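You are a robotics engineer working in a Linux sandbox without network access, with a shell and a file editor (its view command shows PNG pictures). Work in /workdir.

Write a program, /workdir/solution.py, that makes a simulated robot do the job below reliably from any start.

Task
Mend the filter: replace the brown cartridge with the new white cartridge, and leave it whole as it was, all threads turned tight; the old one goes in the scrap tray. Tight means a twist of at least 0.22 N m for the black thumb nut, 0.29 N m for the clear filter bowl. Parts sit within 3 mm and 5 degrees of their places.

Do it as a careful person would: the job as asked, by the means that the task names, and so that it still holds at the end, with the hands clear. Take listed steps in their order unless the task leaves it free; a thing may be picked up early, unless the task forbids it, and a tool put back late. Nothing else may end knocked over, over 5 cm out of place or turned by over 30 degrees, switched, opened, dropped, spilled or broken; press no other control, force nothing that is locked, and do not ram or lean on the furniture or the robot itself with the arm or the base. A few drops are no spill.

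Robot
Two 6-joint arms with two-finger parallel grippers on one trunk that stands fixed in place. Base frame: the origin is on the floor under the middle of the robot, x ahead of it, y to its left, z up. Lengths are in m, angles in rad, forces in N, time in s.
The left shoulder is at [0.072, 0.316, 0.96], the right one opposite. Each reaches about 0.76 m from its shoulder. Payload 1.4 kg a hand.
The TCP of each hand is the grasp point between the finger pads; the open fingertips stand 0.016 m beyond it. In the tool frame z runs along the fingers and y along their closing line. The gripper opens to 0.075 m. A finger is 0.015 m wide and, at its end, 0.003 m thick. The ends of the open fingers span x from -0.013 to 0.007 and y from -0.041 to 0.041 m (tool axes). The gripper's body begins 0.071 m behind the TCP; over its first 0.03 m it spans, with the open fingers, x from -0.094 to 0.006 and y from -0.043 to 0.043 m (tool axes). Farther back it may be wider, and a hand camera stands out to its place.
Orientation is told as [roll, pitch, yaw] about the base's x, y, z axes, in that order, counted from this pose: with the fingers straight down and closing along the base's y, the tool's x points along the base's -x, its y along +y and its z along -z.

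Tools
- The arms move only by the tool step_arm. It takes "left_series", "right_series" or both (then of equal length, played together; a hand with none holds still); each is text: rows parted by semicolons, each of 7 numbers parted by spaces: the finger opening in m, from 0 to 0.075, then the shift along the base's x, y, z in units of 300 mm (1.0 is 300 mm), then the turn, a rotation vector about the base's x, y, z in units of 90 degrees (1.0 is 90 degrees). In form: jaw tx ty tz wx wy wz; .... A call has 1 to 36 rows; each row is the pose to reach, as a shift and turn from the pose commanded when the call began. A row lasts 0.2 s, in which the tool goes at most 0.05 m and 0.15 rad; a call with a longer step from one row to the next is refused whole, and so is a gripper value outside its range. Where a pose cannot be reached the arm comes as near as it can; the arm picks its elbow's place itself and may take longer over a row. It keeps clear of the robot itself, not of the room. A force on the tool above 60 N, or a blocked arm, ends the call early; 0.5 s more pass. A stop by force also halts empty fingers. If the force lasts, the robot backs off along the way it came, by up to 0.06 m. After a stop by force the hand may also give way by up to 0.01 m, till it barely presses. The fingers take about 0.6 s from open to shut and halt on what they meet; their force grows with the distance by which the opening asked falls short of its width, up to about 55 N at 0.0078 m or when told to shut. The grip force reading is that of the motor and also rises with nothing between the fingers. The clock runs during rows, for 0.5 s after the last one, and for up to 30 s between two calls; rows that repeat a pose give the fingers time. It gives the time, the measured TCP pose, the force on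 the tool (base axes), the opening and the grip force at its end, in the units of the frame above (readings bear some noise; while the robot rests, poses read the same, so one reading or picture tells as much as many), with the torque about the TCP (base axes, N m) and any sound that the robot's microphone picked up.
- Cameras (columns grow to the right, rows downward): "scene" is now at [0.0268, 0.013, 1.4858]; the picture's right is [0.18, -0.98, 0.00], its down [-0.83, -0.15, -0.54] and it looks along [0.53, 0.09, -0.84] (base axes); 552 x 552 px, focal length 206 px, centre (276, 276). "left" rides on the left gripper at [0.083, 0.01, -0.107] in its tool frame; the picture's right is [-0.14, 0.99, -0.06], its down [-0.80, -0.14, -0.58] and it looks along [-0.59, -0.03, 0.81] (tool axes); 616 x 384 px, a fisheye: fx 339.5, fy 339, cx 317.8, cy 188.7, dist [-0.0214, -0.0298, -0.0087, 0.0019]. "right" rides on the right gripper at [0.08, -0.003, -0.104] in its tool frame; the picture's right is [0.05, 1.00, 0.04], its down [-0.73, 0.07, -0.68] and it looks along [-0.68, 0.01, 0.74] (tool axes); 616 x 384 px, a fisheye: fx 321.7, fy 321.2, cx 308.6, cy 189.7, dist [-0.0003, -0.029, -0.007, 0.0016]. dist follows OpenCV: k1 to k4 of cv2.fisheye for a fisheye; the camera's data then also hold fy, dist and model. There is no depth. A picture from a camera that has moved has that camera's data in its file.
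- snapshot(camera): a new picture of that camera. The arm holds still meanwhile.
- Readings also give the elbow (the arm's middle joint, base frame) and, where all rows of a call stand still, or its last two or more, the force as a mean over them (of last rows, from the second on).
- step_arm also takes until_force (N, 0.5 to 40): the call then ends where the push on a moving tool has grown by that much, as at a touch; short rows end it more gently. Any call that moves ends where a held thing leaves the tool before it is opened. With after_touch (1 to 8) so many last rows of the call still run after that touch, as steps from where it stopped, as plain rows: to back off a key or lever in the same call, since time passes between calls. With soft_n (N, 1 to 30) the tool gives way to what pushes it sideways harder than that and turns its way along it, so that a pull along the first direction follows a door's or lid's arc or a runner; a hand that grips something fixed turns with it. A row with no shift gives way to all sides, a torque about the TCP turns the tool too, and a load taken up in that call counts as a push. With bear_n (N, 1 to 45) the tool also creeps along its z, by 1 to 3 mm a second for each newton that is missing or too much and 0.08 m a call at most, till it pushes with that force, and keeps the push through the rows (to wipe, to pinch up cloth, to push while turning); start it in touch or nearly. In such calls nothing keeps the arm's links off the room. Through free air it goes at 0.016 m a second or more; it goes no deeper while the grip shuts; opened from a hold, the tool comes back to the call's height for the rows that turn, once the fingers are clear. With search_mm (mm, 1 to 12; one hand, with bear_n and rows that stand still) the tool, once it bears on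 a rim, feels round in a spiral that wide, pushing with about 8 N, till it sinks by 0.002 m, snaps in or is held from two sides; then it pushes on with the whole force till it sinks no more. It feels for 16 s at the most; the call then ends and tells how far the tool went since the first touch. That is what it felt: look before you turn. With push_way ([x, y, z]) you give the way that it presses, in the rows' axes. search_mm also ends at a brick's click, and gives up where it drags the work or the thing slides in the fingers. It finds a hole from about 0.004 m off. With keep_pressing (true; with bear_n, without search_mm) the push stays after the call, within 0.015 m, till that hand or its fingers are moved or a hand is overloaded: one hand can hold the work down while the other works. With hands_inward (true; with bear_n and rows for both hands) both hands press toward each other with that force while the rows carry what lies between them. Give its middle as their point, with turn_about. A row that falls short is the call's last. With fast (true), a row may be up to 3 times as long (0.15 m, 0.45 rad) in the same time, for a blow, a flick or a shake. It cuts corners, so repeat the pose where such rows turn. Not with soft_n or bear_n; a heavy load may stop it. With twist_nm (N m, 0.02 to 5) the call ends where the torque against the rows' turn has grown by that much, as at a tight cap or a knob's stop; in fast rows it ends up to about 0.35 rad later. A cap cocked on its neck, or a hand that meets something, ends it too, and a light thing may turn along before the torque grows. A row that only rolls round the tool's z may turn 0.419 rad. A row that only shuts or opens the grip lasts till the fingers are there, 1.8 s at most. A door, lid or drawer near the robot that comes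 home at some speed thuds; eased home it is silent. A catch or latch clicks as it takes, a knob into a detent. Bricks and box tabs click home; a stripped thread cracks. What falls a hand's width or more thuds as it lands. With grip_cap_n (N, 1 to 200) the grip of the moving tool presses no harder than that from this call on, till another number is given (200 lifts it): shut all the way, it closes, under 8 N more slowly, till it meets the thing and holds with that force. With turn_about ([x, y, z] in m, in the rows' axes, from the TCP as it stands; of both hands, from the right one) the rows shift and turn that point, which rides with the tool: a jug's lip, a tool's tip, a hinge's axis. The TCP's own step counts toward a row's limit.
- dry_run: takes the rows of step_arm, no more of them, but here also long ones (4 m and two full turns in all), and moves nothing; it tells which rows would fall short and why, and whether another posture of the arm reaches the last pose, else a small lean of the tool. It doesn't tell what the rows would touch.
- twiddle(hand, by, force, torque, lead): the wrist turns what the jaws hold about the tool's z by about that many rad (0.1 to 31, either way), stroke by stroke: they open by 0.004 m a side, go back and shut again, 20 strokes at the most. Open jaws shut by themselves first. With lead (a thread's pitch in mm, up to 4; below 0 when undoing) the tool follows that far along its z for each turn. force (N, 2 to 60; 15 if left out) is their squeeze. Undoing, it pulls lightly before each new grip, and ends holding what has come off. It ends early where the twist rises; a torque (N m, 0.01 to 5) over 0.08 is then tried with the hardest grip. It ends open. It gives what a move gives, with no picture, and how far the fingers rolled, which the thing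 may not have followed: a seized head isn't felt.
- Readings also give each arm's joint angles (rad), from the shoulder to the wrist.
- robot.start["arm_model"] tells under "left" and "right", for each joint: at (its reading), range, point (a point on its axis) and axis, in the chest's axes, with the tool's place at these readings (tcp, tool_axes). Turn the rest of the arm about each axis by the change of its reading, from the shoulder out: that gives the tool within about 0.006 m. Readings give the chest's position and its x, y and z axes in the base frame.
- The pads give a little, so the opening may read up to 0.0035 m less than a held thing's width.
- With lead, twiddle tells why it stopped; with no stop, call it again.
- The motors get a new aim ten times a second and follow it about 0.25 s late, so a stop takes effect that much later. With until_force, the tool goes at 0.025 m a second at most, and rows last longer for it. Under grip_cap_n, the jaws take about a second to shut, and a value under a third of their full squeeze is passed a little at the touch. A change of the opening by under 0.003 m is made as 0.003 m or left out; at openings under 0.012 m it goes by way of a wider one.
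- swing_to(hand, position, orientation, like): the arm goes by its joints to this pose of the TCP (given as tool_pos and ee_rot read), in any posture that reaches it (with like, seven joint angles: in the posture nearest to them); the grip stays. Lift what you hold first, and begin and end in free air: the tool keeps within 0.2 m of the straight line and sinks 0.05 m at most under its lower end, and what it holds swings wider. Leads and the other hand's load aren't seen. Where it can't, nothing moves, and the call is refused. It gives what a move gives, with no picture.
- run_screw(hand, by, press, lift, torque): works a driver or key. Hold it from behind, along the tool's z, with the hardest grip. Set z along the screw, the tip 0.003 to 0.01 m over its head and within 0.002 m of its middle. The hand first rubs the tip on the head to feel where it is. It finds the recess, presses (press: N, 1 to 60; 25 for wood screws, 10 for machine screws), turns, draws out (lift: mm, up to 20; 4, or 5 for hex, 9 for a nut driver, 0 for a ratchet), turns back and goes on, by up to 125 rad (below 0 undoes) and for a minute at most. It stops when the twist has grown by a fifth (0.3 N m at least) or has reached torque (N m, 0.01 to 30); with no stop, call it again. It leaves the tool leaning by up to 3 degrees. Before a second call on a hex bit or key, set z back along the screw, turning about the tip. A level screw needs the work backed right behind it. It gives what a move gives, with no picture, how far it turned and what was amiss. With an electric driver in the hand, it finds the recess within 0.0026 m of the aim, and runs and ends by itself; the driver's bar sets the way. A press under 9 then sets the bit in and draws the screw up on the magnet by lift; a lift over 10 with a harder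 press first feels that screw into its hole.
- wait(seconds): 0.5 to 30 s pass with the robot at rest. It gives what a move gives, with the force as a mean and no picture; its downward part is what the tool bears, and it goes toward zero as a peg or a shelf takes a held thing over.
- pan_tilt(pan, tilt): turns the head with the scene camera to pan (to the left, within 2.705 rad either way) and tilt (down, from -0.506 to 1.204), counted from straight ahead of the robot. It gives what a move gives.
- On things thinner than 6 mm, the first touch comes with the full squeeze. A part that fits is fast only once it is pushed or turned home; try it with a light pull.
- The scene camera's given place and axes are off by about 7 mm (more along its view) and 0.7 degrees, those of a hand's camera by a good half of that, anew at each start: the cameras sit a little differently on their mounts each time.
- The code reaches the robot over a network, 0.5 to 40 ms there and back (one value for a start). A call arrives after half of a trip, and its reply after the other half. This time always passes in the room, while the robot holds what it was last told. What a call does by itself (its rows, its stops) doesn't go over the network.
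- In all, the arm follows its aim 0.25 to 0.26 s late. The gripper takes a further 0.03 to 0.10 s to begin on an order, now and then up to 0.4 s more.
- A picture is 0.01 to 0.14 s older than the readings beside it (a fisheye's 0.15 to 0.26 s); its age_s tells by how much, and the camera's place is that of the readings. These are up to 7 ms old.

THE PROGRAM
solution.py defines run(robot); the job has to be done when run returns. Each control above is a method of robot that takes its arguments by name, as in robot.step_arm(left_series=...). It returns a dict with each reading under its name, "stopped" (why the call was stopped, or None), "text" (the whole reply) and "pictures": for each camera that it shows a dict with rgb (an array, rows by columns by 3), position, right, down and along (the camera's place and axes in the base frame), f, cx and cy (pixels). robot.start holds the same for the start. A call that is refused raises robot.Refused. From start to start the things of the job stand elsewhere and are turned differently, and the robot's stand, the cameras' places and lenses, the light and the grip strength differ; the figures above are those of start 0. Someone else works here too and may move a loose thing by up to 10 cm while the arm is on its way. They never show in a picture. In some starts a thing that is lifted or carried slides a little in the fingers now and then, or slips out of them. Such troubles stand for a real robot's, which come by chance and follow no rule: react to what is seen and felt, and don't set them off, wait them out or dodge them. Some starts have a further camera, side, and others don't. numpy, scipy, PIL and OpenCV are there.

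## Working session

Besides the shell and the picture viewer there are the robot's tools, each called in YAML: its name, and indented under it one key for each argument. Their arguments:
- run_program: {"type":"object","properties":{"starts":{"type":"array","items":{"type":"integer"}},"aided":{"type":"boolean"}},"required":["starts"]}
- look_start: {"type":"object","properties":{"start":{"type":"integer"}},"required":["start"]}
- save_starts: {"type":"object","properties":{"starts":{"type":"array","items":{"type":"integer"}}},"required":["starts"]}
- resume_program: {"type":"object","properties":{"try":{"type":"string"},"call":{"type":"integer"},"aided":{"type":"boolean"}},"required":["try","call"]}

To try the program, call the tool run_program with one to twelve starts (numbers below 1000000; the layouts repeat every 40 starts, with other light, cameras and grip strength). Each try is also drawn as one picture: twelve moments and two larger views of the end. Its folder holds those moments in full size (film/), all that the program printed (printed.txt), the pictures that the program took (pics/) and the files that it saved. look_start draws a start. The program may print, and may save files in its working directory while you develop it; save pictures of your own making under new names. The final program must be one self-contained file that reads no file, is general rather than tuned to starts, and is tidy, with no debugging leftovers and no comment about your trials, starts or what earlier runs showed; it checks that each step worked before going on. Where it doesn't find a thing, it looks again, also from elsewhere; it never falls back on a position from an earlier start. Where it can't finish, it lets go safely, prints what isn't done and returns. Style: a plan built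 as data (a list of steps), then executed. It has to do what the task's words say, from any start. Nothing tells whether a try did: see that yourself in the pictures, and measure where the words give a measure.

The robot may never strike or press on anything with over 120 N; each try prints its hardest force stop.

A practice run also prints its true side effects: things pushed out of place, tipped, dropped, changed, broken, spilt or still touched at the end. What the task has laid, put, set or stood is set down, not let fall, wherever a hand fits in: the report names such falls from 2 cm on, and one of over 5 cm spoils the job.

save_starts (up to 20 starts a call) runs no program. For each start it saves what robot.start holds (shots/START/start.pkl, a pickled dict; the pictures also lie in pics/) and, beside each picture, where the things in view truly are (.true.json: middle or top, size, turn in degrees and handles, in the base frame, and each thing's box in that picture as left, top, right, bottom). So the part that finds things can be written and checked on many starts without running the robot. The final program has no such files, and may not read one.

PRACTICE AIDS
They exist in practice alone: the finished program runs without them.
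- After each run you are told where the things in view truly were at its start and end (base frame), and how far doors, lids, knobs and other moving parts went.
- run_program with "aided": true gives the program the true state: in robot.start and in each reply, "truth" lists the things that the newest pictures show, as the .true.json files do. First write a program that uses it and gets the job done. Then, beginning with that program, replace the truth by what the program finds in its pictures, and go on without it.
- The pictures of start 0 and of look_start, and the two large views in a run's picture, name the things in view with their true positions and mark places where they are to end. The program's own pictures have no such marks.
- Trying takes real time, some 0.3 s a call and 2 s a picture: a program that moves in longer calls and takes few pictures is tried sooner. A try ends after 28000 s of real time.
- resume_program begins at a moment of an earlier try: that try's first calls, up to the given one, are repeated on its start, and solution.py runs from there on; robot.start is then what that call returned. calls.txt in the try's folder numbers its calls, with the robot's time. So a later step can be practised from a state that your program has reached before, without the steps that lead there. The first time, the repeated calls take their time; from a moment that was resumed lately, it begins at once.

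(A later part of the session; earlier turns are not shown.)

View /workdir/runs/065_start151/film.png

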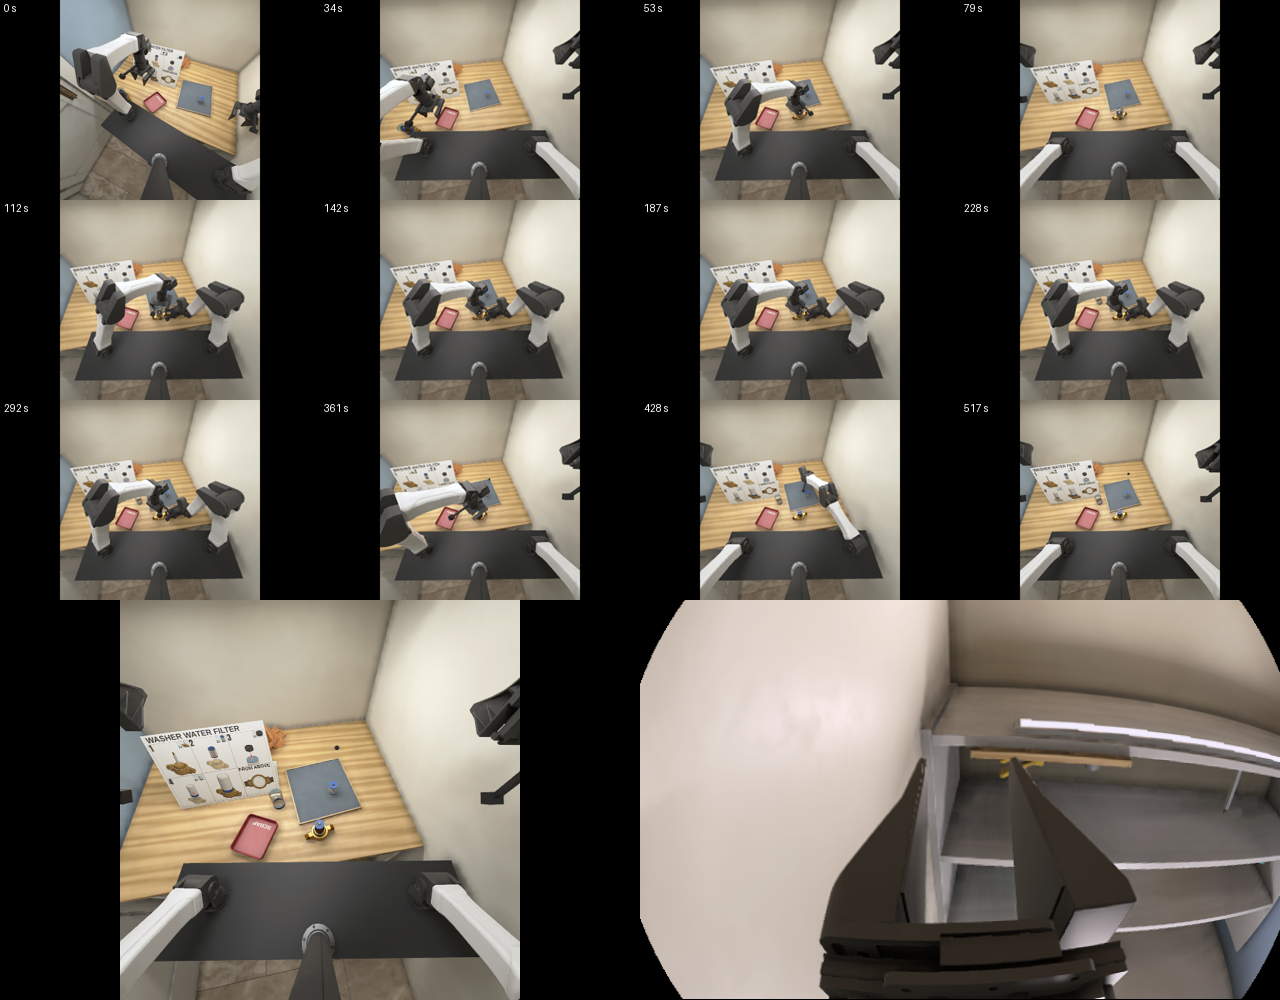

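```bash
cd /workdir && ls runs/065_start151/fit* && python mont.py v/a.png 3 0.8 runs/065_start151/fit01{46,49,62,65,84,87,90}.jpg; cat src/i_look.py
```

```text
runs/065_start151/fit0146.jpg
runs/065_start151/fit0149.jpg
runs/065_start151/fit0162.jpg
runs/065_start151/fit0165.jpg
runs/065_start151/fit0179.jpg
runs/065_start151/fit0181.jpg
runs/065_start151/fit0184.jpg
runs/065_start151/fit0187.jpg
runs/065_start151/fit0190.jpg
runs/065_start151/fit0204.jpg
runs/065_start151/fit0206.jpg
# --------------------------------------------------------------------------
# Looking
# --------------------------------------------------------------------------

SURE, FOUND, PLAUSIBLE = 0.55, 0.42, 0.35  # the share of a part's edges that a picture has to bear out

# Spreads of a part's pose: shift, lean and yaw.
ROUGHLY = np.array([0.02, 0.02, 0.0, 0.0, 0.0, 0.15])
NUDGED = np.array([0.003, 0.003, 0.0, 0.0, 0.0, 0.03])
RAISED = np.array([0.0, 0.0, 0.002, 0.0, 0.0, 0.0])
LEANING = np.array([0.0, 0.0, 0.004, 0.15, 0.15, 0.0])
GRIPPED = np.array([0.001, 0.002, 0.001, 0.01, 0.01, 0.03])
SLID = np.array([0.003, 0.001, 0.005, 0.01, 0.06, 0.06])

ALL_ROUND = np.arange(12) * np.pi / 6

# Views of a part: the hand's yaw from its arm's bearing, its pitch and its distance.
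SEARCH_VIEWS = [(0.0, 0.3, 0.19), (0.8, 0.3, 0.24), (-0.8, 0.3, 0.24)]
STUDY_VIEWS = [(0.8, 0.2, 0.15), (-0.8, 0.2, 0.15), (0.0, 0.7, 0.13)]
CLOSE_VIEW, TRAY_VIEW, ROD_VIEW = (0.4, 0.55, 0.11), (0.0, 0.4, 0.21), (-0.3, 0.7, 0.17)
OVERVIEWS = [(0.0, 1.05), (0.25, 0.95), (-0.25, 0.95), (0.0, 1.2)]  # the scene camera's pan and tilt


def take_picture(rig, arm):
    belief = rig.belief
    picture = Picture(rig.robot.snapshot(camera=arm.side)["pictures"][arm.side])
    arm.pictures += 1
    if arm.pictures <= 2:
        belief.adopt(fit_outline(belief, picture, arm.side, []))
    picture.pose = belief.camera(arm.side)
    picture.covered |= hand_mask(picture, inverse(belief.mount(arm.side)), arm.gap, 3)
    cover(picture, bulk(rig.other(arm)))
    return picture


def take_overview(rig):
    pan, tilt = OVERVIEWS[rig.overviews % len(OVERVIEWS)]
    rig.overviews += 1
    rig.call("pan_tilt", pan=pan, tilt=tilt)
    rig.call("wait", seconds=0.5)
    picture = Picture(rig.robot.snapshot(camera="scene")["pictures"]["scene"])
    cover(picture, np.vstack([bulk(rig.left), bulk(rig.right)]))
    return picture


def recognise(belief, picture, side, name):
    """Fit a part with all that it bears; where it is not as expected, allow that it has strayed."""
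    names, parent = [name, *belief.borne_by(name)], belief.parents[name]
    fit = fit_outline(belief, picture, side, names)
    for sunk in np.arange(0, 0.04, 0.012) if parent == side else [0.0]:
        if fit.score >= SURE:
            break
        doubting = deepcopy(belief)
        doubting.mean[belief.slots[name][:3]] -= sunk * belief.pose(side)[2, :3]
        doubting.loosen(name, {"table": 4 * NUDGED, "head": RAISED, side: SLID}.get(parent, 0.0))
        for each in belief.chains:
            doubting.loosen((each, "play"), ARM_ERRORS["play"][1])
        strayed = fit_outline(doubting, picture, side, names)
        fit = strayed if merit(strayed) > merit(fit) + 0.07 else fit
    if fit.score > PLAUSIBLE:
        belief.adopt(fit)
    return fit.score > PLAUSIBLE


def missing(rig, arm, *names):
    """Take a picture and tell which of these parts it does not show about where they should be."""
    picture = take_picture(rig, arm)
    return [name for name in names if not recognise(rig.belief, picture, arm.side, name)]


def check(rig, arm, *names):
    absent = missing(rig, arm, *names)
    if absent:
        rig.lost.update(absent)
        raise Trouble(f"the {TITLES[absent[0]]} is not where it should be")


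def check_from_both_sides(rig, arm, *names):
    """The other hand's view adds depth, but may well be barred."""
    check(rig, arm, *names)
    missing(rig, rig.other(arm), *names)


def face(rig, arm, point, view, *reserved):
    """Bring a hand's camera as near to a view of a point as room, reserved spheres and a free sight allow."""
    obstacles = Obstacles(rig, arm)
    obstacles.bodies += reserved
    parts = np.vstack([part_spheres(rig.belief, name) for name in SHAPES])
    screens = parts[norm(parts[:, :2] - point[:2]) > 0.06]
    arm.jaw = arm.jaw if arm.part else OPEN

    def pose(change):
        yaw, pitch, distance = np.add(view, np.multiply(change, [1, 1, 0.06]))
        axes = pointing(bearing(arm, point) + yaw, pitch)
        return frame(axes, point - axes @ [0.035 - 0.44 * distance, 0, distance])  # just past the fingertips

    def strain(change):
        eye = apply(pose(change), rig.belief.mounts[arm.side][:3, 3])
        hidden = len(screens) and gap_between(np.linspace([*eye, 0.0], [*point, 0.03], 12), screens) < 0
        return 2 * obstacles.strain([pose(change)], arm.spread) + 1.5 * (hidden or behind_plate(eye, point - UP * 0.03))

    changes = [(more_yaw, more_pitch, farther) for more_yaw in YAWS for more_pitch in np.arange(-0.6, 0.7, 0.15)
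               for farther in (0, 1, 2)]
    travel(rig, arm, pose(easiest(changes, strain, "looking", norm)))


def locate_tray(rig, arm):
    for _ in range(3):
        face(rig, arm, np.r_[rig.bench.tray, rig.belief.table], TRAY_VIEW)
        if rig.bench.follow_tray(take_picture(rig, arm), rig.belief.table):
            return
    raise Trouble("the views of the scrap tray do not agree")


def likely_places(rig, picture, name, toppled=False):
    """Where a picture has a part's colours, away from the parts that are accounted for."""
    belief, picture = rig.belief, deepcopy(picture)
    for other in set(SHAPES) - {name, *belief.borne_by(name)}:
        cover(picture, part_spheres(belief, other))
    likely = (distance_to(rig.bench.top) < 0.03) & (rig.bench.from_leaflet > 0)
    finder, height = {"head": (cap_places, 0.045) if toppled else (filter_places, 0.0), "nut": (nut_places, 0.01),
                      "bowl": (cap_places, 0.025)}.get(name, (cap_places, 0.045))
    return finder(picture, belief.table + height, likely)


def toppled_guesses(rig, picture):
    """A filter that has fallen over lies with its ports level."""
    belief = rig.belief
    for place in likely_places(rig, picture, "head", toppled=True):
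        for angle in ALL_ROUND:
            yaw = angle + np.pi * round((belief.get("head")[5] - angle) / np.pi)
            foot = place - 0.05 * level(angle - np.pi / 2)[:2]
            yield "table", [*foot, SHAPES["head"][0].radius, *(1.65 * level(angle)[:2]), yaw], ROUGHLY + LEANING


def guesses(rig, picture, name):
    """The parents, poses and spreads that a lost part may have."""
    belief, last = rig.belief, rig.belief.middle(name)[:2]
    places = [last] + [place for place in likely_places(rig, picture, name) if norm(place - last) > 0.03]
    if name == "head":
        for place in places + [last + 0.07 * level(angle)[:2] for angle in ALL_ROUND[::2]]:
            yield "table", [*place, 0, 0, 0, belief.get(name)[5]], ROUGHLY
        yield "table", [*last, 0.005, 0, 0, belief.get(name)[5]], ROUGHLY + LEANING
        yield from toppled_guesses(rig, picture) if belief.has_home else ()
        return
    if norm(last - belief.point("head")[:2]) < 0.05:
        height = SEATS[name] + (THREADS[name].length / 2 if name in THREADS else 0.0)
        yield "head", [0, 0, height, 0, 0, 0], NUDGED / 3 + 2 * RAISED
    leans = [np.zeros(2)] + [np.pi / 2 * level(angle)[:2] for angle in ALL_ROUND] + [[np.pi, 0]]
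    for lean in leans if name in THREADS else leans[:7]:  # a cartridge's two ends are alike
        for place in places:
            pose = resting(belief, name, turn([*lean, 0]), np.r_[place, rig.bench.floor(place)])
            yield "table", [*pose[:3, 3], *lean, 0], ROUGHLY + (LEANING if lies(pose) else RAISED)


def with_ports(belief, picture, side):
    """The best fit of the whole filter over all the ways that its ports may point."""
    def turned(angle):
        trial = deepcopy(belief)
        trial.reset("head", belief.get("head")[5] + angle, 0.1, [5])
        return trial

    def score(trial):
        outline = Outline(trial, picture, side, ["ports"], trial.mean)
        return outline.refine(trial, trial.mean, (3, 2, 1.5, 1)).score if outline.worth.sum() > 10 else 0.0

    best = max(map(turned, np.radians(np.arange(-90, 90, 10))), key=score)
    return fit_outline(best, picture, side, ["head", *belief.borne_by("head")])


def has_room(bench, belief, name):
    others = set(SHAPES) - {name, *belief.borne_by(name)}
    gaps = [gap_between(part_spheres(belief, name), part_spheres(belief, other)) for other in others]
    return min(gaps, default=0) > -0.02 and look_up(bench.from_walls, belief.middle(name)) > 0


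def glassiness(belief, picture, side):
    """How much greyer the table looks through the bowl's glass than beside it."""
    pose = inverse(belief.camera(side)) @ belief.pose("bowl")
    axis = apply(pose, np.outer(np.linspace(0.03, 0.085, 12), UP))
    aside = unit(np.cross(axis[-1] - axis[0], axis))
    inner, outer = (np.vstack([axis + aside * radius, axis - aside * radius]) for radius in (0.021, 0.035))
    clear = cast({"bowl": pose}, unit(inner))[1] == NOTHING
    inner, outer = picture.pixels(inner[None]), picture.pixels(outer[None])
    clear = clear & picture.shows(outer) & (sample(picture.covered, inner) + sample(picture.covered, outer) == 0)
    return np.mean(clear * np.clip((sample(picture.tone, inner) - sample(picture.tone, outer)) @ BLUENESS, -0.15, 0.15))


def with_glass(belief, picture, side):
    """The fit of a lying bowl with its glass on the likelier end of its collar."""
    flipped, (_, _, height, *lean, yaw) = deepcopy(belief), belief.get("bowl")
    flipped.put("bowl", "table", [*belief.point("bowl", SHAPES["bowl"][0].high)[:2], height, *np.negative(lean), yaw],
                NUDGED + LEANING / 3)
    flip = glassiness(flipped, picture, side) > glassiness(belief, picture, side) + 0.025
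    return fit_outline(flipped if flip else belief, picture, side, ["bowl"])


def search(rig, arm, name):
    """Take a picture, believe the guess about a part that it bears out best, and tell whether one will do."""
    belief, picture, side = rig.belief, take_picture(rig, arm), arm.side
    picture.covered = cv2.dilate(picture.covered, np.ones((7, 7)))
    names = [name, *(each for each in belief.borne_by(name) if each != "ports")]
    best, to_beat = None, FOUND
    for parent, six, spread in guesses(rig, picture, name):
        trial = deepcopy(belief)
        trial.put(name, parent, six, spread)
        fit = fit_outline(trial, picture, side, names, tries=2)
        trial.adopt(fit)
        if merit(fit) > to_beat and (parent == "head" or has_room(rig.bench, trial, name)):
            best, to_beat = trial, merit(fit) + 0.02
            if name == "head" and merit(fit) > SURE:
                break
    if best:
        belief.adopt(best)
        belief.parents[name] = best.parents[name]
        if name == "head":
            belief.adopt(with_ports(belief, picture, side))
        if name == "bowl" and lies(belief.pose(name)):
            belief.adopt(with_glass(belief, picture, side))
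    return best is not None


def haunts(rig, arm, name):
    """Points and views for seeking a part: where it was, then wherever the scene camera hints at it."""
    last = rig.belief.middle(name)
    for view in SEARCH_VIEWS:
        yield last, view
    park(rig, arm)
    for place in likely_places(rig, take_overview(rig), name):
        yield np.r_[place, last[2]], SEARCH_VIEWS[0]


def find(rig, arm, name):
    """Seek a part till two views agree on where it is."""
    for point, view in haunts(rig, arm, name):
        face(rig, arm, point, view)
        if search(rig, arm, name):
            found, plain = rig.belief.middle(name), name == "head" and rig.belief.upright(name)
            if not plain:
                face(rig, arm, found, CLOSE_VIEW)
            if plain or search(rig, arm, name) and norm(rig.belief.middle(name) - found) < 0.03:
                rig.lost.discard(name)
                return
    raise Trouble(f"the {TITLES[name]} is not to be found")


def study(rig, arm):
    """See the filter from several sides, which shows how the arm's readings are off."""
    if "head" in rig.lost:
        find(rig, arm, "head")
    for view in STUDY_VIEWS:
        face(rig, arm, rig.belief.middle("head"), view)
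        check(rig, arm, "head")
```

View /workdir/v/a.png

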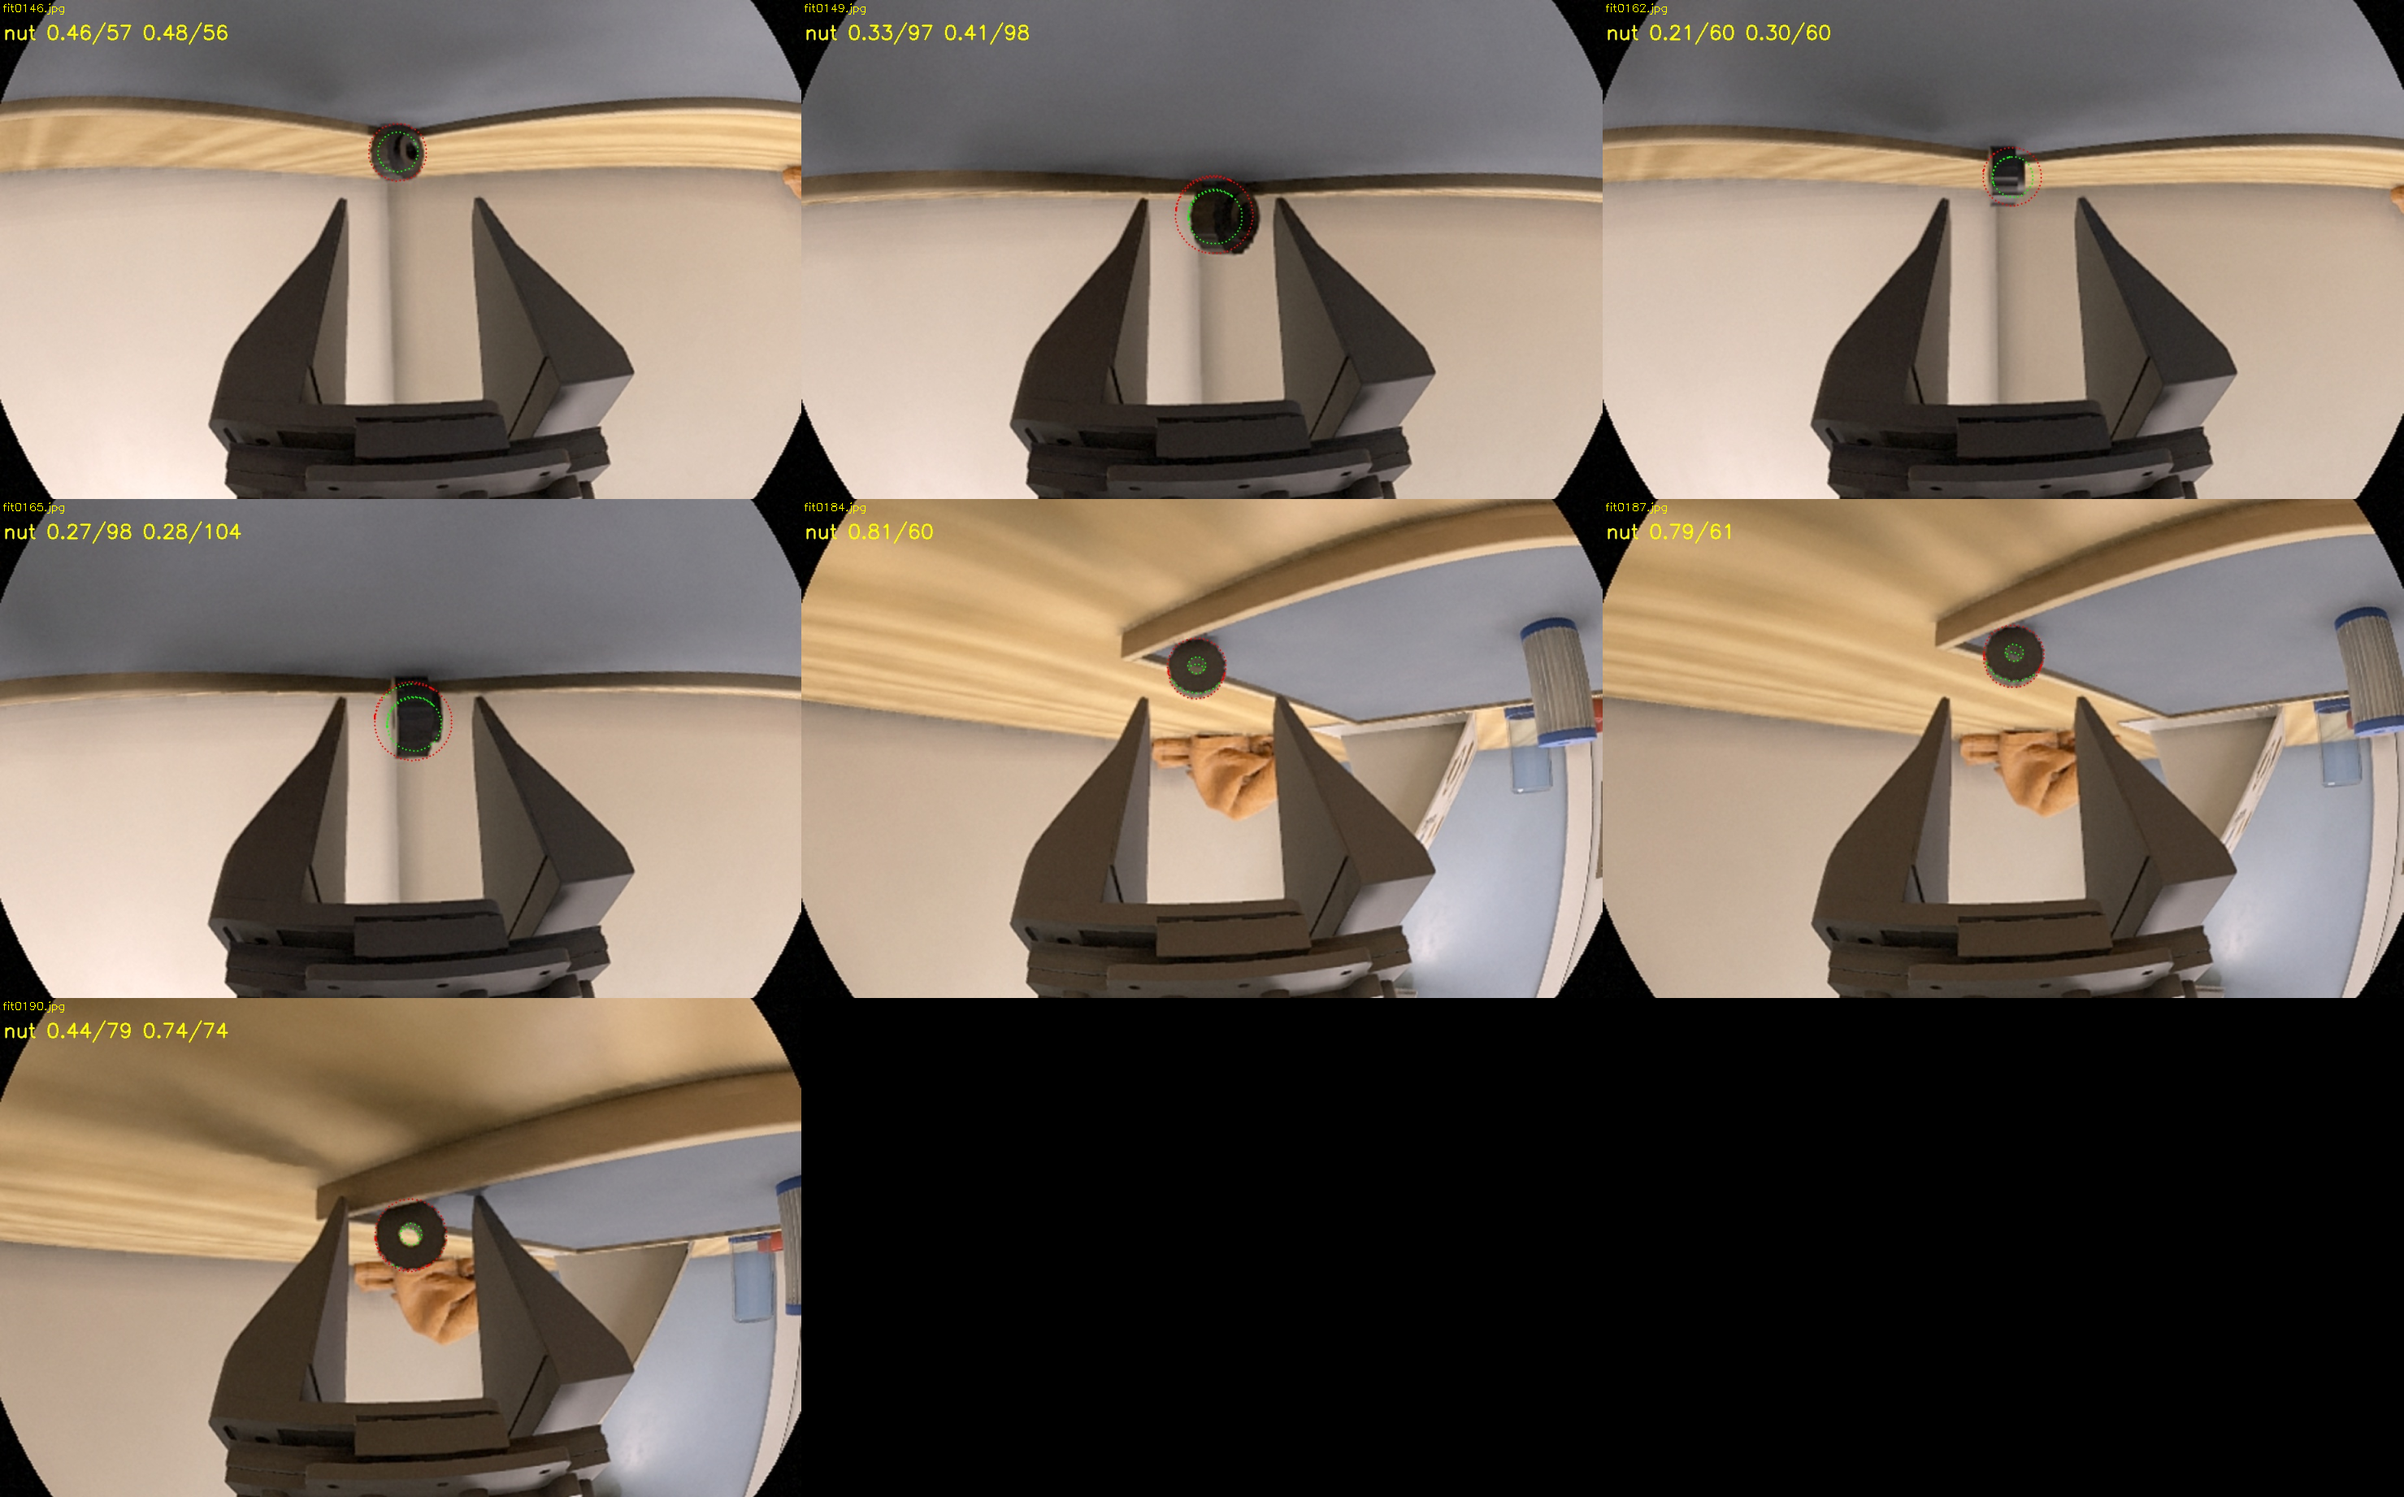

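```bash
cd /workdir && python lg.py runs/065_start151 right 186 198 | cut -c1-220; cat src/e_arm.py
```

```text
# --------------------------------------------------------------------------
# Moving the soft arms
# --------------------------------------------------------------------------

TRAIL = np.array([0.0055, 0.018, 0.014, 0.010, 0.011, 0.0115])  # friction keeps a joint so far behind its aim
STIFFNESS = np.array([80.0, 80.0, 80.0, 10.0, 10.0, 10.0])
NEGLIGIBLE = np.array([0.0015, 0.0015, 0.002, 0.002, 0.003, 0.005])
SLUGGISH = np.array([0.0, 0.0, 0.0, 0.5, 0.5, 0.5])  # the wrist follows later, by so much of a row
MOST_ROWS = 36
HARDEST = 200  # a cap on the grip that leaves it its whole force
ROW_UNITS = np.repeat([0.3, np.pi / 2], 3)
NO_LOAD = np.zeros(6)
PULL = np.r_[UP, 0, 0, 0]  # a load of one newton upward


class Arm:
    """One arm: its readings, what it was last told, and the aims that take it along a path."""

    def __init__(self, start, side, belief):
        self.side, self.belief, self.chain = side, belief, belief.chains[side]
        self.joints = np.array(start[f"{side}_joint angles"])[JOINTS]
        self.sense, self.bias, self.trail = np.zeros(6), np.zeros(6), TRAIL.copy()
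        self.read(start)
        self.aim, self.jaw = self.joints, self.gap
        self.burden, self.pictures = NO_LOAD, 0
        self.off_middle = defaultdict(float)  # how far it misses a part in strokes that turn each way
        self.shunned = []  # postures in which the present step has met trouble
        belief.mounts[side] = inverse(self.chain.forward(self.joints)) @ Picture(start["pictures"][side]).pose

    def read(self, reply):
        rotation = Rotation.from_euler("xyz", reply[f"{self.side}_ee_rot"]).as_matrix() @ FINGERS_DOWN
        joints = np.array(reply[f"{self.side}_joint angles"])[JOINTS]
        weights = np.repeat([4.0, 1.0], 3)  # of the pose's readings against the joints'
        error = weights * offset(self.chain.forward(joints), frame(rotation, reply[f"{self.side}_tool_pos"]))
        slope = weights[:, None] * self.chain.jacobian(joints)
        self.pass_through(joints + np.linalg.solve(slope.T @ slope + np.eye(6), slope.T @ error))
        self.gap = float(np.clip(reply[f"{self.side}_finger_gap"], 0, OPEN))
        self.belief.moved(self.side, Posture(self.joints, self.sense, self.gap))

    def pass_through(self, joints):
        self.sense = np.clip(self.sense + (joints - self.joints) / 0.003, -1, 1)
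        self.joints = joints

    @property
    def pose(self):
        return self.belief.tool(self.side)

    @property
    def spread(self):
        """How wide the fingers are, or are about to be."""
        return max(self.gap, self.jaw)

    @property
    def part(self):
        """The part in this hand, or None."""
        return next(iter(self.belief.borne_by(self.side)), None)

    @property
    def tip(self):
        """The foot of that part, or else the TCP, in the tool's axes."""
        return apply(inverse(self.pose), self.belief.point(self.part)) if self.part else np.zeros(3)

    def solve(self, pose, near=None):
        """The readings at which the tool would truly be at a pose, or None."""
        joints = self.chain.solve(pose, near)
        for _ in range(2):
            if joints is not None:
                sense = np.clip(self.sense + (joints - self.joints) / 0.003, -1, 1)
                error = inverse(self.belief.tool(self.side, None, joints, sense)) @ self.chain.forward(joints)
                joints = self.chain.solve(pose @ error, joints)
        return joints

    def stretch_to(self, pose, near=None):
        """The same, with the tool tipped outward about its tip where the arm is at the end of its reach."""
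        tip = apply(pose, self.tip)
        for angle in np.arange(0, 0.16, 0.015):
            joints = self.solve(spun(pose, tip, angle, unit(np.cross(tip - self.chain.base, UP))), near)
            if joints is not None and joints[3] < self.chain.high[3] - 0.04:
                return joints
        raise Trouble(f"the {self.side} hand cannot reach {np.round(tip, 3)}")

    def path(self, poses):
        path = [self.joints]
        for pose in poses:
            path.append(self.stretch_to(pose, path[-1]))
        return path[1:]

    def give(self, joints, load):
        """How far the joints give while the tool exerts a force and a torque."""
        return self.chain.jacobian(joints).T @ load / STIFFNESS

    def aims(self, path, load=NO_LOAD):
        """Aims that lead the joints along a path, against their friction and a load."""
        aims, at = [], self.joints
        for joints, following in zip(path, path[1:] + path[-1:]):
            driven = np.abs(joints - at) > NEGLIGIBLE
            lead = self.bias + driven * np.sign(joints - at) * self.trail + SLUGGISH * (following - joints)
            aims.append(joints + lead + self.give(joints, load + self.burden))
            at = np.where(driven, joints, at)
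        return aims

    def learn(self, sense):
        """Take from a move through free air how far the joints trail, and what a load adds."""
        surprise = self.aim - self.joints - self.bias - sense * self.trail - self.give(self.joints, self.burden)
        if self.burden.any():
            per_newton = self.give(self.joints, PULL) * np.abs(sense)
            more = 0.7 * surprise @ per_newton / (per_newton @ per_newton + 1e-5)
            self.burden = PULL * np.clip(self.burden[2] + more, 2, 14)
            surprise = surprise - more * per_newton
        surprise = np.clip(surprise, -0.01, 0.01) * np.abs(sense)
        self.bias += 0.25 * surprise
        self.trail = np.clip(self.trail + 0.15 * surprise * sense, 0.4 * TRAIL, 1.8 * TRAIL)


class Rig:
    """The robot with both arms; every reply updates their readings."""

    def __init__(self, robot):
        self.robot = robot
        self.belief = Belief({side: Chain(robot.start, side) for side in ("left", "right")})
        self.left, self.right = (Arm(robot.start, side, self.belief) for side in ("left", "right"))
        self.reply = robot.start
        self.bench = self.station = None
        self.lost, self.overviews = {"head", "new"}, 0

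    def other(self, arm):
        return self.right if arm is self.left else self.left

    def call(self, control, **arguments):
        try:
            self.reply = getattr(self.robot, control)(**arguments)
        except self.robot.Refused as refusal:
            raise Trouble(f"{control} was refused: {refusal}") from refusal
        self.left.read(self.reply)
        self.right.read(self.reply)
        return self.reply

    def play(self, arm, aims, jaws=None, **options):
        """Give an arm its aims and finger openings, cut into rows that are short enough."""
        aims = np.clip(aims, arm.chain.low + 0.01, arm.chain.high - 0.01)
        poses, rows = [arm.chain.forward(aim) for aim in (arm.aim, *aims)], []
        for start, end, jaw in zip(poses, poses[1:], jaws or [arm.jaw] * len(aims)):
            way = offset(start, end) / (3 if options.get("fast") else 1)
            count = int(max(norm(way[:3]) / 0.048, norm(way[3:]) / 0.147)) + 1
            rows += [(jaw, between(start, end, (k + 1) / count)) for k in range(count)]
        arm.jaw = rows[-1][0]
        self.send(arm, poses[0], rows, options)
        arm.aim = aims[-1]

    def send(self, arm, start, rows, options, second_chance=True):
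        series = ";".join(" ".join(f"{value:.6f}" for value in (jaw, *offset(start, pose) / ROW_UNITS))
                          for jaw, pose in rows[:MOST_ROWS])
        reply = self.call("step_arm", **{f"{arm.side}_series": series}, **options)
        short = re.search(r"out of reach.*?row (\d+)", reply["text"])
        if reply["stopped"]:  # a stop changes the aims of both arms
            self.halt(arm)
            self.halt(self.other(arm))
            raise Trouble(reply["stopped"])
        if short:
            self.halt(arm)
            if not second_chance:
                raise Trouble(f"the {arm.side} arm has fallen short")
            self.send(arm, arm.chain.forward(arm.aim), rows[int(short[1]) - 1:], options, False)
        elif rows[MOST_ROWS:]:
            self.send(arm, rows[MOST_ROWS - 1][1], rows[MOST_ROWS:], options)

    def halt(self, arm):
        """Tell an arm to be where it is, so that its aim is known again."""
        position, orientation, like = (self.reply[f"{arm.side}_{reading}"]
                                       for reading in ("tool_pos", "ee_rot", "joint angles"))
        arm.aim = arm.joints
        self.call("swing_to", hand=arm.side, position=position, orientation=orientation, like=like)

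    def follow(self, arm, path, load=NO_LOAD, rest=0):
        """Take an arm along a path of joint readings; tell which way each joint was driven last."""
        aims = arm.aims(path, load)
        for joints in path[:-1]:
            arm.pass_through(joints)
        self.play(arm, aims + aims[-1:] * rest)
        return np.round((aims[-1] - path[-1] - arm.bias - arm.give(path[-1], load + arm.burden)) / arm.trail)

    def glide(self, arm, pose, stride=0.03, load=NO_LOAD, rest=0):
        """Take a tool straight to a pose, so far in each row."""
        start = arm.pose
        way = offset(start, pose)
        count = int(max(norm(way[:3]) / stride, norm(way[3:]) / 0.12)) + 1
        return self.follow(arm, arm.path([between(start, pose, (k + 1) / count) for k in range(count)]), load, rest)

    def reach(self, arm, pose, within=0.004, stride=0.03):
        """Go through free air to a pose, come to rest, and correct what friction has left."""
        for count in range(6):
            arm.learn(self.glide(arm, pose, stride, rest=3))
            miss = norm((apply(pose, arm.tip) - apply(arm.pose, arm.tip)) * [1, 1, 0.4])
            if miss < within + 0.00015 * count:
                return
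            if count > 1 and miss > within + 0.007:
                raise Trouble(f"something is in the {arm.side} hand's way")

    def relax(self, arm, load=NO_LOAD):
        """Have an arm that touches something exert no more than a load."""
        self.follow(arm, [arm.joints], load)

    def set_jaw(self, arm, gap, force=HARDEST):
        self.play(arm, [arm.aim], [min(gap, OPEN)], grip_cap_n=force)
```

```bash
cd /workdir && cat lg.py; python lg.py runs/065_start151 right 43 56 | cut -c1-220; grep -n "^ *19[0-9]" runs/065_start151/calls.txt | cut -c1-150
```

```text
import sys
from lib0 import load
import numpy as np
L=[x for x in load(sys.argv[1]) if x[0]!='note'];side=sys.argv[2]
for i in range(int(sys.argv[3]),min(len(L),int(sys.argv[4])+1)):
    n,kw,d=L[i]
    if side+'_tool_pos' in d:
        rows=kw.get(side+'_series','').split(';')
        print(i,n,'t%.1f'%d['t'],len(rows),d[side+'_tool_pos'],d[side+'_ee_rot'],'F',d[side+'_contact_force'],'gap',d[side+'_finger_gap'],d[side+'_gripper_force'],np.round(np.array(rows[-1].split()[1:4],float)*300,1))
    else: print(i,n,kw)
43 step_arm t464.7 4 [0.6629, -0.1394, 0.8167] [-0.08, -0.85, 1.14] F [-4.9, -2.0, -1.7] gap 0.0435 0.1 [15.4  8.  40.1]
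44 snapshot {'camera': 'right'}
45 step_arm t466.7 7 [0.6788, -0.1151, 0.7806] [-0.063, -0.843, 1.117] F [-12.1, -3.7, 4.0] gap 0.0435 0.1 [ -0.7  25.4 -70.7]
46 step_arm t468.1 4 [0.6773, -0.1103, 0.7814] [-0.075, -0.855, 1.147] F [11.7, 0.7, 0.0] gap 0.0435 0.1 [ 5.6  7.2 24.5]
47 snapshot {'camera': 'right'}
48 step_arm t469.8 4 [0.6815, -0.1051, 0.783] [-0.091, -0.848, 1.14] F [-11.0, -4.0, 3.4] gap 0.0435 0.1 [ -0.8   4.6 -21.7]
49 step_arm t471.1 4 [0.6825, -0.1045, 0.783] [-0.095, -0.85, 1.143] F [-7.2, -3.9, 3.2] gap 0.0435 0.5 [-2.7  3.6 -0. ]
50 step_arm t472.4 4 [0.6838, -0.1052, 0.7827] [-0.096, -0.853, 1.145] F [-6.2, -1.7, 4.5] gap 0.0435 0.3 [ 0.6 -4.6 -1.3]
51 step_arm t473.8 4 [0.6842, -0.1043, 0.7846] [-0.099, -0.856, 1.149] F [4.7, -0.2, -0.3] gap 0.0437 0.3 [ 6.9  7.4 24.9]
52 step_arm t475.1 4 [0.6841, -0.1042, 0.7847] [-0.099, -0.855, 1.15] F [5.4, -0.2, -0.1] gap 0.0435 0.0 [0.1 1.  1.2]
53 step_arm t476.4 4 [0.6841, -0.1047, 0.7847] [-0.099, -0.855, 1.149] F [4.0, -0.1, -1.2] gap 0.0437 0.0 [ 1.4 -4.5  0.4]
54 step_arm t478.6 1 [0.6804, -0.1014, 0.7834] [-0.077, -0.874, 1.153] F [3.4, -0.6, -0.7] gap 0.0 23.9 [0. 0. 0.]
55 wait t480.1 1 [0.6795, -0.1013, 0.7831] [-0.073, -0.871, 1.15] F [-7.5, -1.5, -1.1] gap 0.0 23.3 []
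56 step_arm t480.8 1 [0.6795, -0.102, 0.7842] [-0.07, -0.871, 1.147] F [1.9, 0.6, 1.2] gap 0.0 23.7 [ -5.8  -2.4 -13.4]
190:190 468.1 s snapshot
191:191 469.8 s step_arm
192:192 471.1 s step_arm
193:193 472.4 s step_arm
194:194 473.8 s step_arm
195:195 475.1 s step_arm
196:196 476.4 s step_arm
197:197 478.6 s step_arm
198:198 480.1 s wait
199:199 480.8 s step_arm
```

```bash
cd /workdir && cat src/h_plan.py
```

```text
# --------------------------------------------------------------------------
# Choosing grips and places
# --------------------------------------------------------------------------

# height: of the TCP over the part's foot; beyond: how far past the TCP the fingers hold it
Grip = namedtuple("Grip", "height width opening force beyond", defaults=(0.0,))
GRIPS = {
    "head": Grip(0.105, 0.0548, OPEN, 40),
    "bowl": Grip(0.078, 0.0548, 0.072, 35),
    "nut": Grip(0.02, 0.0266, 0.044, 35, 0.011),
    "old": Grip(0.048, 0.0378, 0.062, 20),
    "new": Grip(0.046, 0.0378, 0.062, 20),
}
# length: from tight to free; squeeze: of the fingers while the part only has to run; torque: to tighten it with
Thread = namedtuple("Thread", "pitch length squeeze torque")
THREADS = {"nut": Thread(0.00125, 0.0078, 20, 0.52), "bowl": Thread(0.003, 0.009, 12, 0.65)}
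GRIP_LINE = np.array([-0.003, 0.0, 0.0])  # the middle of the pads, from the TCP
SEATS = {"bowl": 0.0334, "nut": 0.1027, "old": 0.0446, "new": 0.0446}  # over the head's foot
PORT_OPENING = 0.036
FAR = 0.6  # from an arm's base; farther out, its hand has to be pitched too much for fine work
ROD_TIP = 0.1137
NUT_TOP = 0.118
STEEPEST = (-0.58, 0.8)  # how far a hand near the table can pitch either way
YAWS = np.linspace(-1.8, 1.8, 13)  # of a hand, from its arm's bearing


def grip_for(belief, name):
    """The whole filter is taken by its bowl, or by its nut while the bowl is off."""
    if name == "head" and belief.parents["bowl"] != "head":
        return GRIPS["nut"]._replace(height=SEATS["nut"] + GRIPS["nut"].height)
    return GRIPS[name]


def grip_pose(point, yaw, pitch=0.0):
    axes = pointing(yaw, pitch)
    return frame(axes, point - axes @ GRIP_LINE)


def backed(pose, distance):
    return shifted(pose, -distance * pose[:3, 2])


def hand_on(belief, name, pose, yaw, pitch=0.0):
    """The grip on a part that has a pose, with the fingertips clear of the table."""
    grip = grip_for(belief, name)
    point = apply(pose, UP * (grip.height - grip.beyond) * belief.size)
    point[2] = max(point[2], belief.table + 0.0185 + 0.005 * abs(pitch) - grip.beyond)
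    return backed(grip_pose(point, yaw, pitch), grip.beyond)


def lies(pose):
    return abs(pose[2, 2]) < 0.7


def resting(belief, name, rotation, spot):
    """The pose of a part that is turned any way and touches the ground under its middle."""
    rise, radius = abs(rotation[2, 2]), max(solid.radius for solid in SHAPES[name])
    height = length(name) / 2 * rise + radius * norm(rotation[:2, 2])
    return frame(rotation, spot + (UP * height - rotation[:, 2] * length(name) / 2) * belief.size)


def stretch(arm, points):
    return norm(points[..., :2] - arm.chain.base[:2])


def bearing(arm, point):
    return heading(point[:2] - arm.chain.base[:2])


def slant_side(rig, head):
    """The side of the ports on which the right arm stands: 1 for their right, -1 for their left."""
    return np.sign(wrapped(bearing(rig.right, head[:3, 3]) - heading(head[:3, 0])))


def port_pose(rig, head):
    """The grip on the port along the head's x, leaning away so that the other hand can turn above it."""
    port = head[:3, 0]
    slant = turn(port * np.radians(30) * slant_side(rig, head)) @ UP
    axes = np.array([-port, np.cross(slant, port), -slant]).T @ turn([0, np.radians(20), 0])
    return frame(axes, apply(head, np.array([0.06, 0, 0.0165]) * rig.belief.size) - axes @ [-0.002, 0, 0.009])


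def sweep(rig, head):
    """The yaws between which the left hand can turn over the head while the right one holds it."""
    middle = wrapped(heading(head[:3, 0]) + 1.78 * slant_side(rig, head))
    return middle - 0.9, min(middle + 0.9, bearing(rig.left, head[:3, 3]) + 1.8)


def easiest(choices, strain, what, drawback):
    """The choice with the least of both drawback and strain; the latter takes long to reckon."""
    drawbacks = [drawback(choice) for choice in choices] if callable(drawback) else drawback
    least, best = 3.0, None
    for index in np.argsort(drawbacks, kind="stable"):
        if drawbacks[index] < least and (cost := np.hypot(drawbacks[index], strain(choices[index]))) < least:
            least, best = cost, choices[index]
    if best is None:
        raise Trouble(f"there is no room for {what}")
    return best


def short_of(wanted, values):
    return np.maximum(0.0, 1 - values / wanted)


def free_spots(rig, arm, margin):
    """Places on the bare table that a hand may reach from above."""
    spots = GRID[::3, ::3].reshape(-1, 2)
    spots = spots[(rig.bench.bare(spots) > margin) & (np.abs(stretch(arm, spots) - 0.37) < 0.14)]
    return np.c_[spots, np.full(len(spots), rig.belief.table)]


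def holder_points(rig, head):
    """Points along the right arm when it holds the head."""
    tips, camera, wrist = apply(port_pose(rig, head), [[0, 0, 0], rig.belief.mounts["right"][:3, 3], WRIST])
    return [tips, camera, *np.linspace(wrist, rig.right.chain.base, 7)]


def parking_drawbacks(rig, spots, head, others):
    """How ill some places suit a loose part: it is to stand near the head, but clear of it and of other points."""
    def distance(points):
        return norm(spots[:, None, :2] - np.array(points)[:, :2]).min(1)

    ports = apply(head, np.linspace([-0.05, 0, 0], [0.05, 0, 0], 5))
    return norm(np.stack([1.5 * short_of(0.15, look_up(rig.bench.from_edges, spots)),
                          1.5 * short_of(0.07, rig.bench.bare(spots)),
                          4 * short_of(0.1, look_up(rig.bench.from_walls, spots)),
                          3 * short_of(0.12, distance([head[:3, 3], *others])),
                          25 * short_of(0.072, distance([*ports, *others])),
                          np.maximum(0, stretch(rig.left, spots) - 0.48) / 0.04,
                          1.2 * np.maximum(0, unit(head[:3, 3] - spots) @ level(bearing(rig.right, head[:3, 3]))),
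                          3 * norm(spots - head[:3, 3])], -1))


def choose_station(rig):
    """Where and how to stand the head so that both hands can work on it, with room for its parts beside it."""
    left, right = (Obstacles(rig, arm, [rig.other(arm), *SHAPES]) for arm in (rig.left, rig.right))
    bench, now, spots = rig.bench, rig.belief.point("head"), free_spots(rig, rig.left, 0.045)

    def drawback(head):
        spot, holder = head[:3, 3], holder_points(rig, head)
        for_nut = spots[parking_drawbacks(rig, spots, head, holder).argmin()]
        return norm(np.r_[2 * short_of(0.11, look_up(bench.from_edges, spot)),
                          short_of(0.1, bench.bare(spot)),
                          4 * short_of(0.05, bench.bare(apply(head, [[-0.06, 0, 0], [0.06, 0, 0]])).min()),
                          3 * short_of(1.8, np.ptp(sweep(rig, head))),
                          max(0, stretch(rig.right, spot) - 0.6) / 0.1,
                          1.5 * max(0, parking_drawbacks(rig, spots, head, [*holder, for_nut]).min() - 0.6),
                          2 * norm(spot - now)])

    def strain(head):
        spot, hold, (first, last) = head[:3, 3], port_pose(rig, head), sweep(rig, head)
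        turning = [grip_pose(spot + UP * 0.135, yaw) for yaw in np.linspace(first, last - 0.2, 5)]
        return np.hypot(right.strain([hold, backed(hold, 0.06)], PORT_OPENING),
                        left.strain(turning + [grip_pose(spot + UP * 0.21, last - 0.2)], OPEN))

    heads = [frame(turn(UP * (bearing(rig.right, spot) + lag)), spot)
             for spot in spots[stretch(rig.right, spots) < 0.71] for lag in (-2.05, -1.8, 1.8, 2.05)]
    return easiest(heads, strain, "working on the filter", drawback)


def parking_spots(rig, arm, name):
    """Places for a loose part, and their drawbacks; the bowl leaves the best one to the nut."""
    belief = rig.belief
    head, spots = belief.pose("head"), free_spots(rig, arm, 0.04)
    others = [belief.middle(other) for other, parent in belief.parents.items() if parent == "table" and other != name]
    if name in THREADS:
        others += holder_points(rig, head)
    if name == "bowl" and belief.parents["nut"] == "head":
        others.append(choose_parking(rig, arm, "nut"))
    return spots, parking_drawbacks(rig, spots, head, others)


def choose_parking(rig, arm, name):
    belief, obstacles = rig.belief, Obstacles(rig, arm, [name])
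    spots, drawbacks = parking_spots(rig, arm, name)

    def strain(spot):
        hands = [hand_on(belief, name, frame(EYE, spot), bearing(arm, spot) + yaw) for yaw in YAWS[2::4]]
        return min(obstacles.strain([hand, backed(hand, 0.06)], GRIPS[name].opening) for hand in hands)

    return easiest(spots, strain, f"setting the {TITLES[name]} down", drawbacks)


def turnings(arm, pose):
    """The hand's yaws, each with a first and a last pitch, that give a fallen part a quarter turn towards upright."""
    if lies(pose):
        return [(heading(pose[:3, 2]), *STEEPEST), (heading(-pose[:3, 2]), *STEEPEST[::-1])]
    return [(bearing(arm, pose[:3, 3]) + yaw, *pitches) for yaw in YAWS[::2] for pitches in (STEEPEST, STEEPEST[::-1])]


def turning_strain(obstacles, name, pose, turning):
    hand = hand_on(obstacles.arm.belief, name, pose, *turning[:2])
    return obstacles.strain([hand, backed(hand, 0.05)], GRIPS[name].opening)


def choose_bed(rig, arm, name, rotation):
    """A pose in which to lay a held part that is tipped to a rotation, with room to go on turning it from there."""
    obstacles = Obstacles(rig, arm, [name])
    spots, drawbacks = (values[::3] for values in parking_spots(rig, arm, name))
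    rotations = [turn(UP * angle) @ rotation for angle in np.arange(16) * np.pi / 8]

    def strain(bed):
        hand = carrying(arm, name, bed)
        laying = obstacles.strain([hand, backed(hand, 0.05), shifted(hand, UP * 0.025)], GRIPS[name].opening)
        if bed[2, 2] > UPRIGHT or laying == np.inf:
            return laying
        return np.hypot(laying, 2 * min(turning_strain(obstacles, name, bed, way) for way in turnings(arm, bed)))

    beds = [resting(rig.belief, name, each, spot) for spot in spots for each in rotations]
    return easiest(beds, strain, f"laying the {TITLES[name]} down", np.repeat(0.7 * drawbacks, len(rotations)))


def over_head(belief, name, foot):
    return name != "head" and norm((foot - belief.point("head"))[:2]) < 0.02


def lift_needed(rig, name, foot):
    """How far a part with its foot at a point has to rise before it can go sideways."""
    if over_head(rig.belief, name, foot):
        return rig.belief.point("head", NUT_TOP if name == "bowl" else ROD_TIP)[2] + 0.012 - foot[2]
    return TRAY_RIM + 0.014 if look_up(rig.bench.from_tray, foot) < 0.02 else 0.018


def fit_for_work(name, pitch):
    """Whether a part can be fitted on the head by a hand that is pitched so against it."""
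    return -0.12 < pitch < (0.12 if name in THREADS else 1.1)


def choose_grip(rig, arm, name, goal):
    """The yaw and pitch at which to take a part so that it can be brought to a goal as well."""
    belief, grip = rig.belief, grip_for(rig.belief, name)
    ends = [belief.pose(name), goal]

    @lru_cache(None)
    def strain_at(end, yaw, pitch):
        foot = ends[end][:3, 3]
        whole = "head" if over_head(belief, name, foot) else name
        hand = hand_on(belief, name, ends[end], bearing(arm, foot) + yaw, pitch)
        poses = [hand, backed(hand, 0.05), shifted(hand, UP * lift_needed(rig, name, foot))]
        return Obstacles(rig, arm, [name, whole, *belief.borne_by(whole)]).strain(poses, grip.opening)

    def strain(choice):
        yaw, pitch = choice
        start, end = (heading(pose[:3, 0]) - bearing(arm, pose[:3, 3]) for pose in ends)
        later = [yaw + wrapped(end - start)] if name == "head" else YAWS
        return np.hypot(strain_at(0, yaw, pitch), min(2.0, *(strain_at(1, each, pitch) for each in later)))

    choices = [(yaw, pitch) for yaw in YAWS for pitch in 0.15 * np.arange(-3, 7)]
    drawbacks = [1.5 * max(pitch, 0) + 0.9 * (not fit_for_work(name, pitch)) for _, pitch in choices]
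    yaw, pitch = easiest(choices, strain, f"taking the {TITLES[name]}", drawbacks)
    return bearing(arm, belief.point(name)) + yaw, pitch


def carrying(arm, name, pose, yaw=None):
    """The tool pose that brings a held part to a pose, or to the same turned so that the hand has a yaw."""
    tool = pose @ inverse(arm.belief.pose(name)) @ arm.pose
    return tool if yaw is None else spun(tool, pose[:3, 3], yaw - yaw_of(tool))


def choose_yaw(rig, arm, name, goal):
    """The hand's yaw for bringing a held part to a goal; only for the head is it not free."""
    belief, foot = rig.belief, goal[:3, 3]
    if name == "head":
        return None
    obstacles = Obstacles(rig, arm, ["head", *belief.borne_by("head")] if over_head(belief, name, foot) else [])

    def strain(yaw):
        hand = carrying(arm, name, goal, yaw)
        return obstacles.strain([shifted(hand, UP * (lift_needed(rig, name, foot) + 0.01)), backed(hand, 0.05)],
                                GRIPS[name].opening)

    yaws = bearing(arm, foot) + YAWS
    return easiest(yaws, strain, f"placing the {TITLES[name]}", 0.1 * np.abs(yaws - yaw_of(arm.pose)))
```

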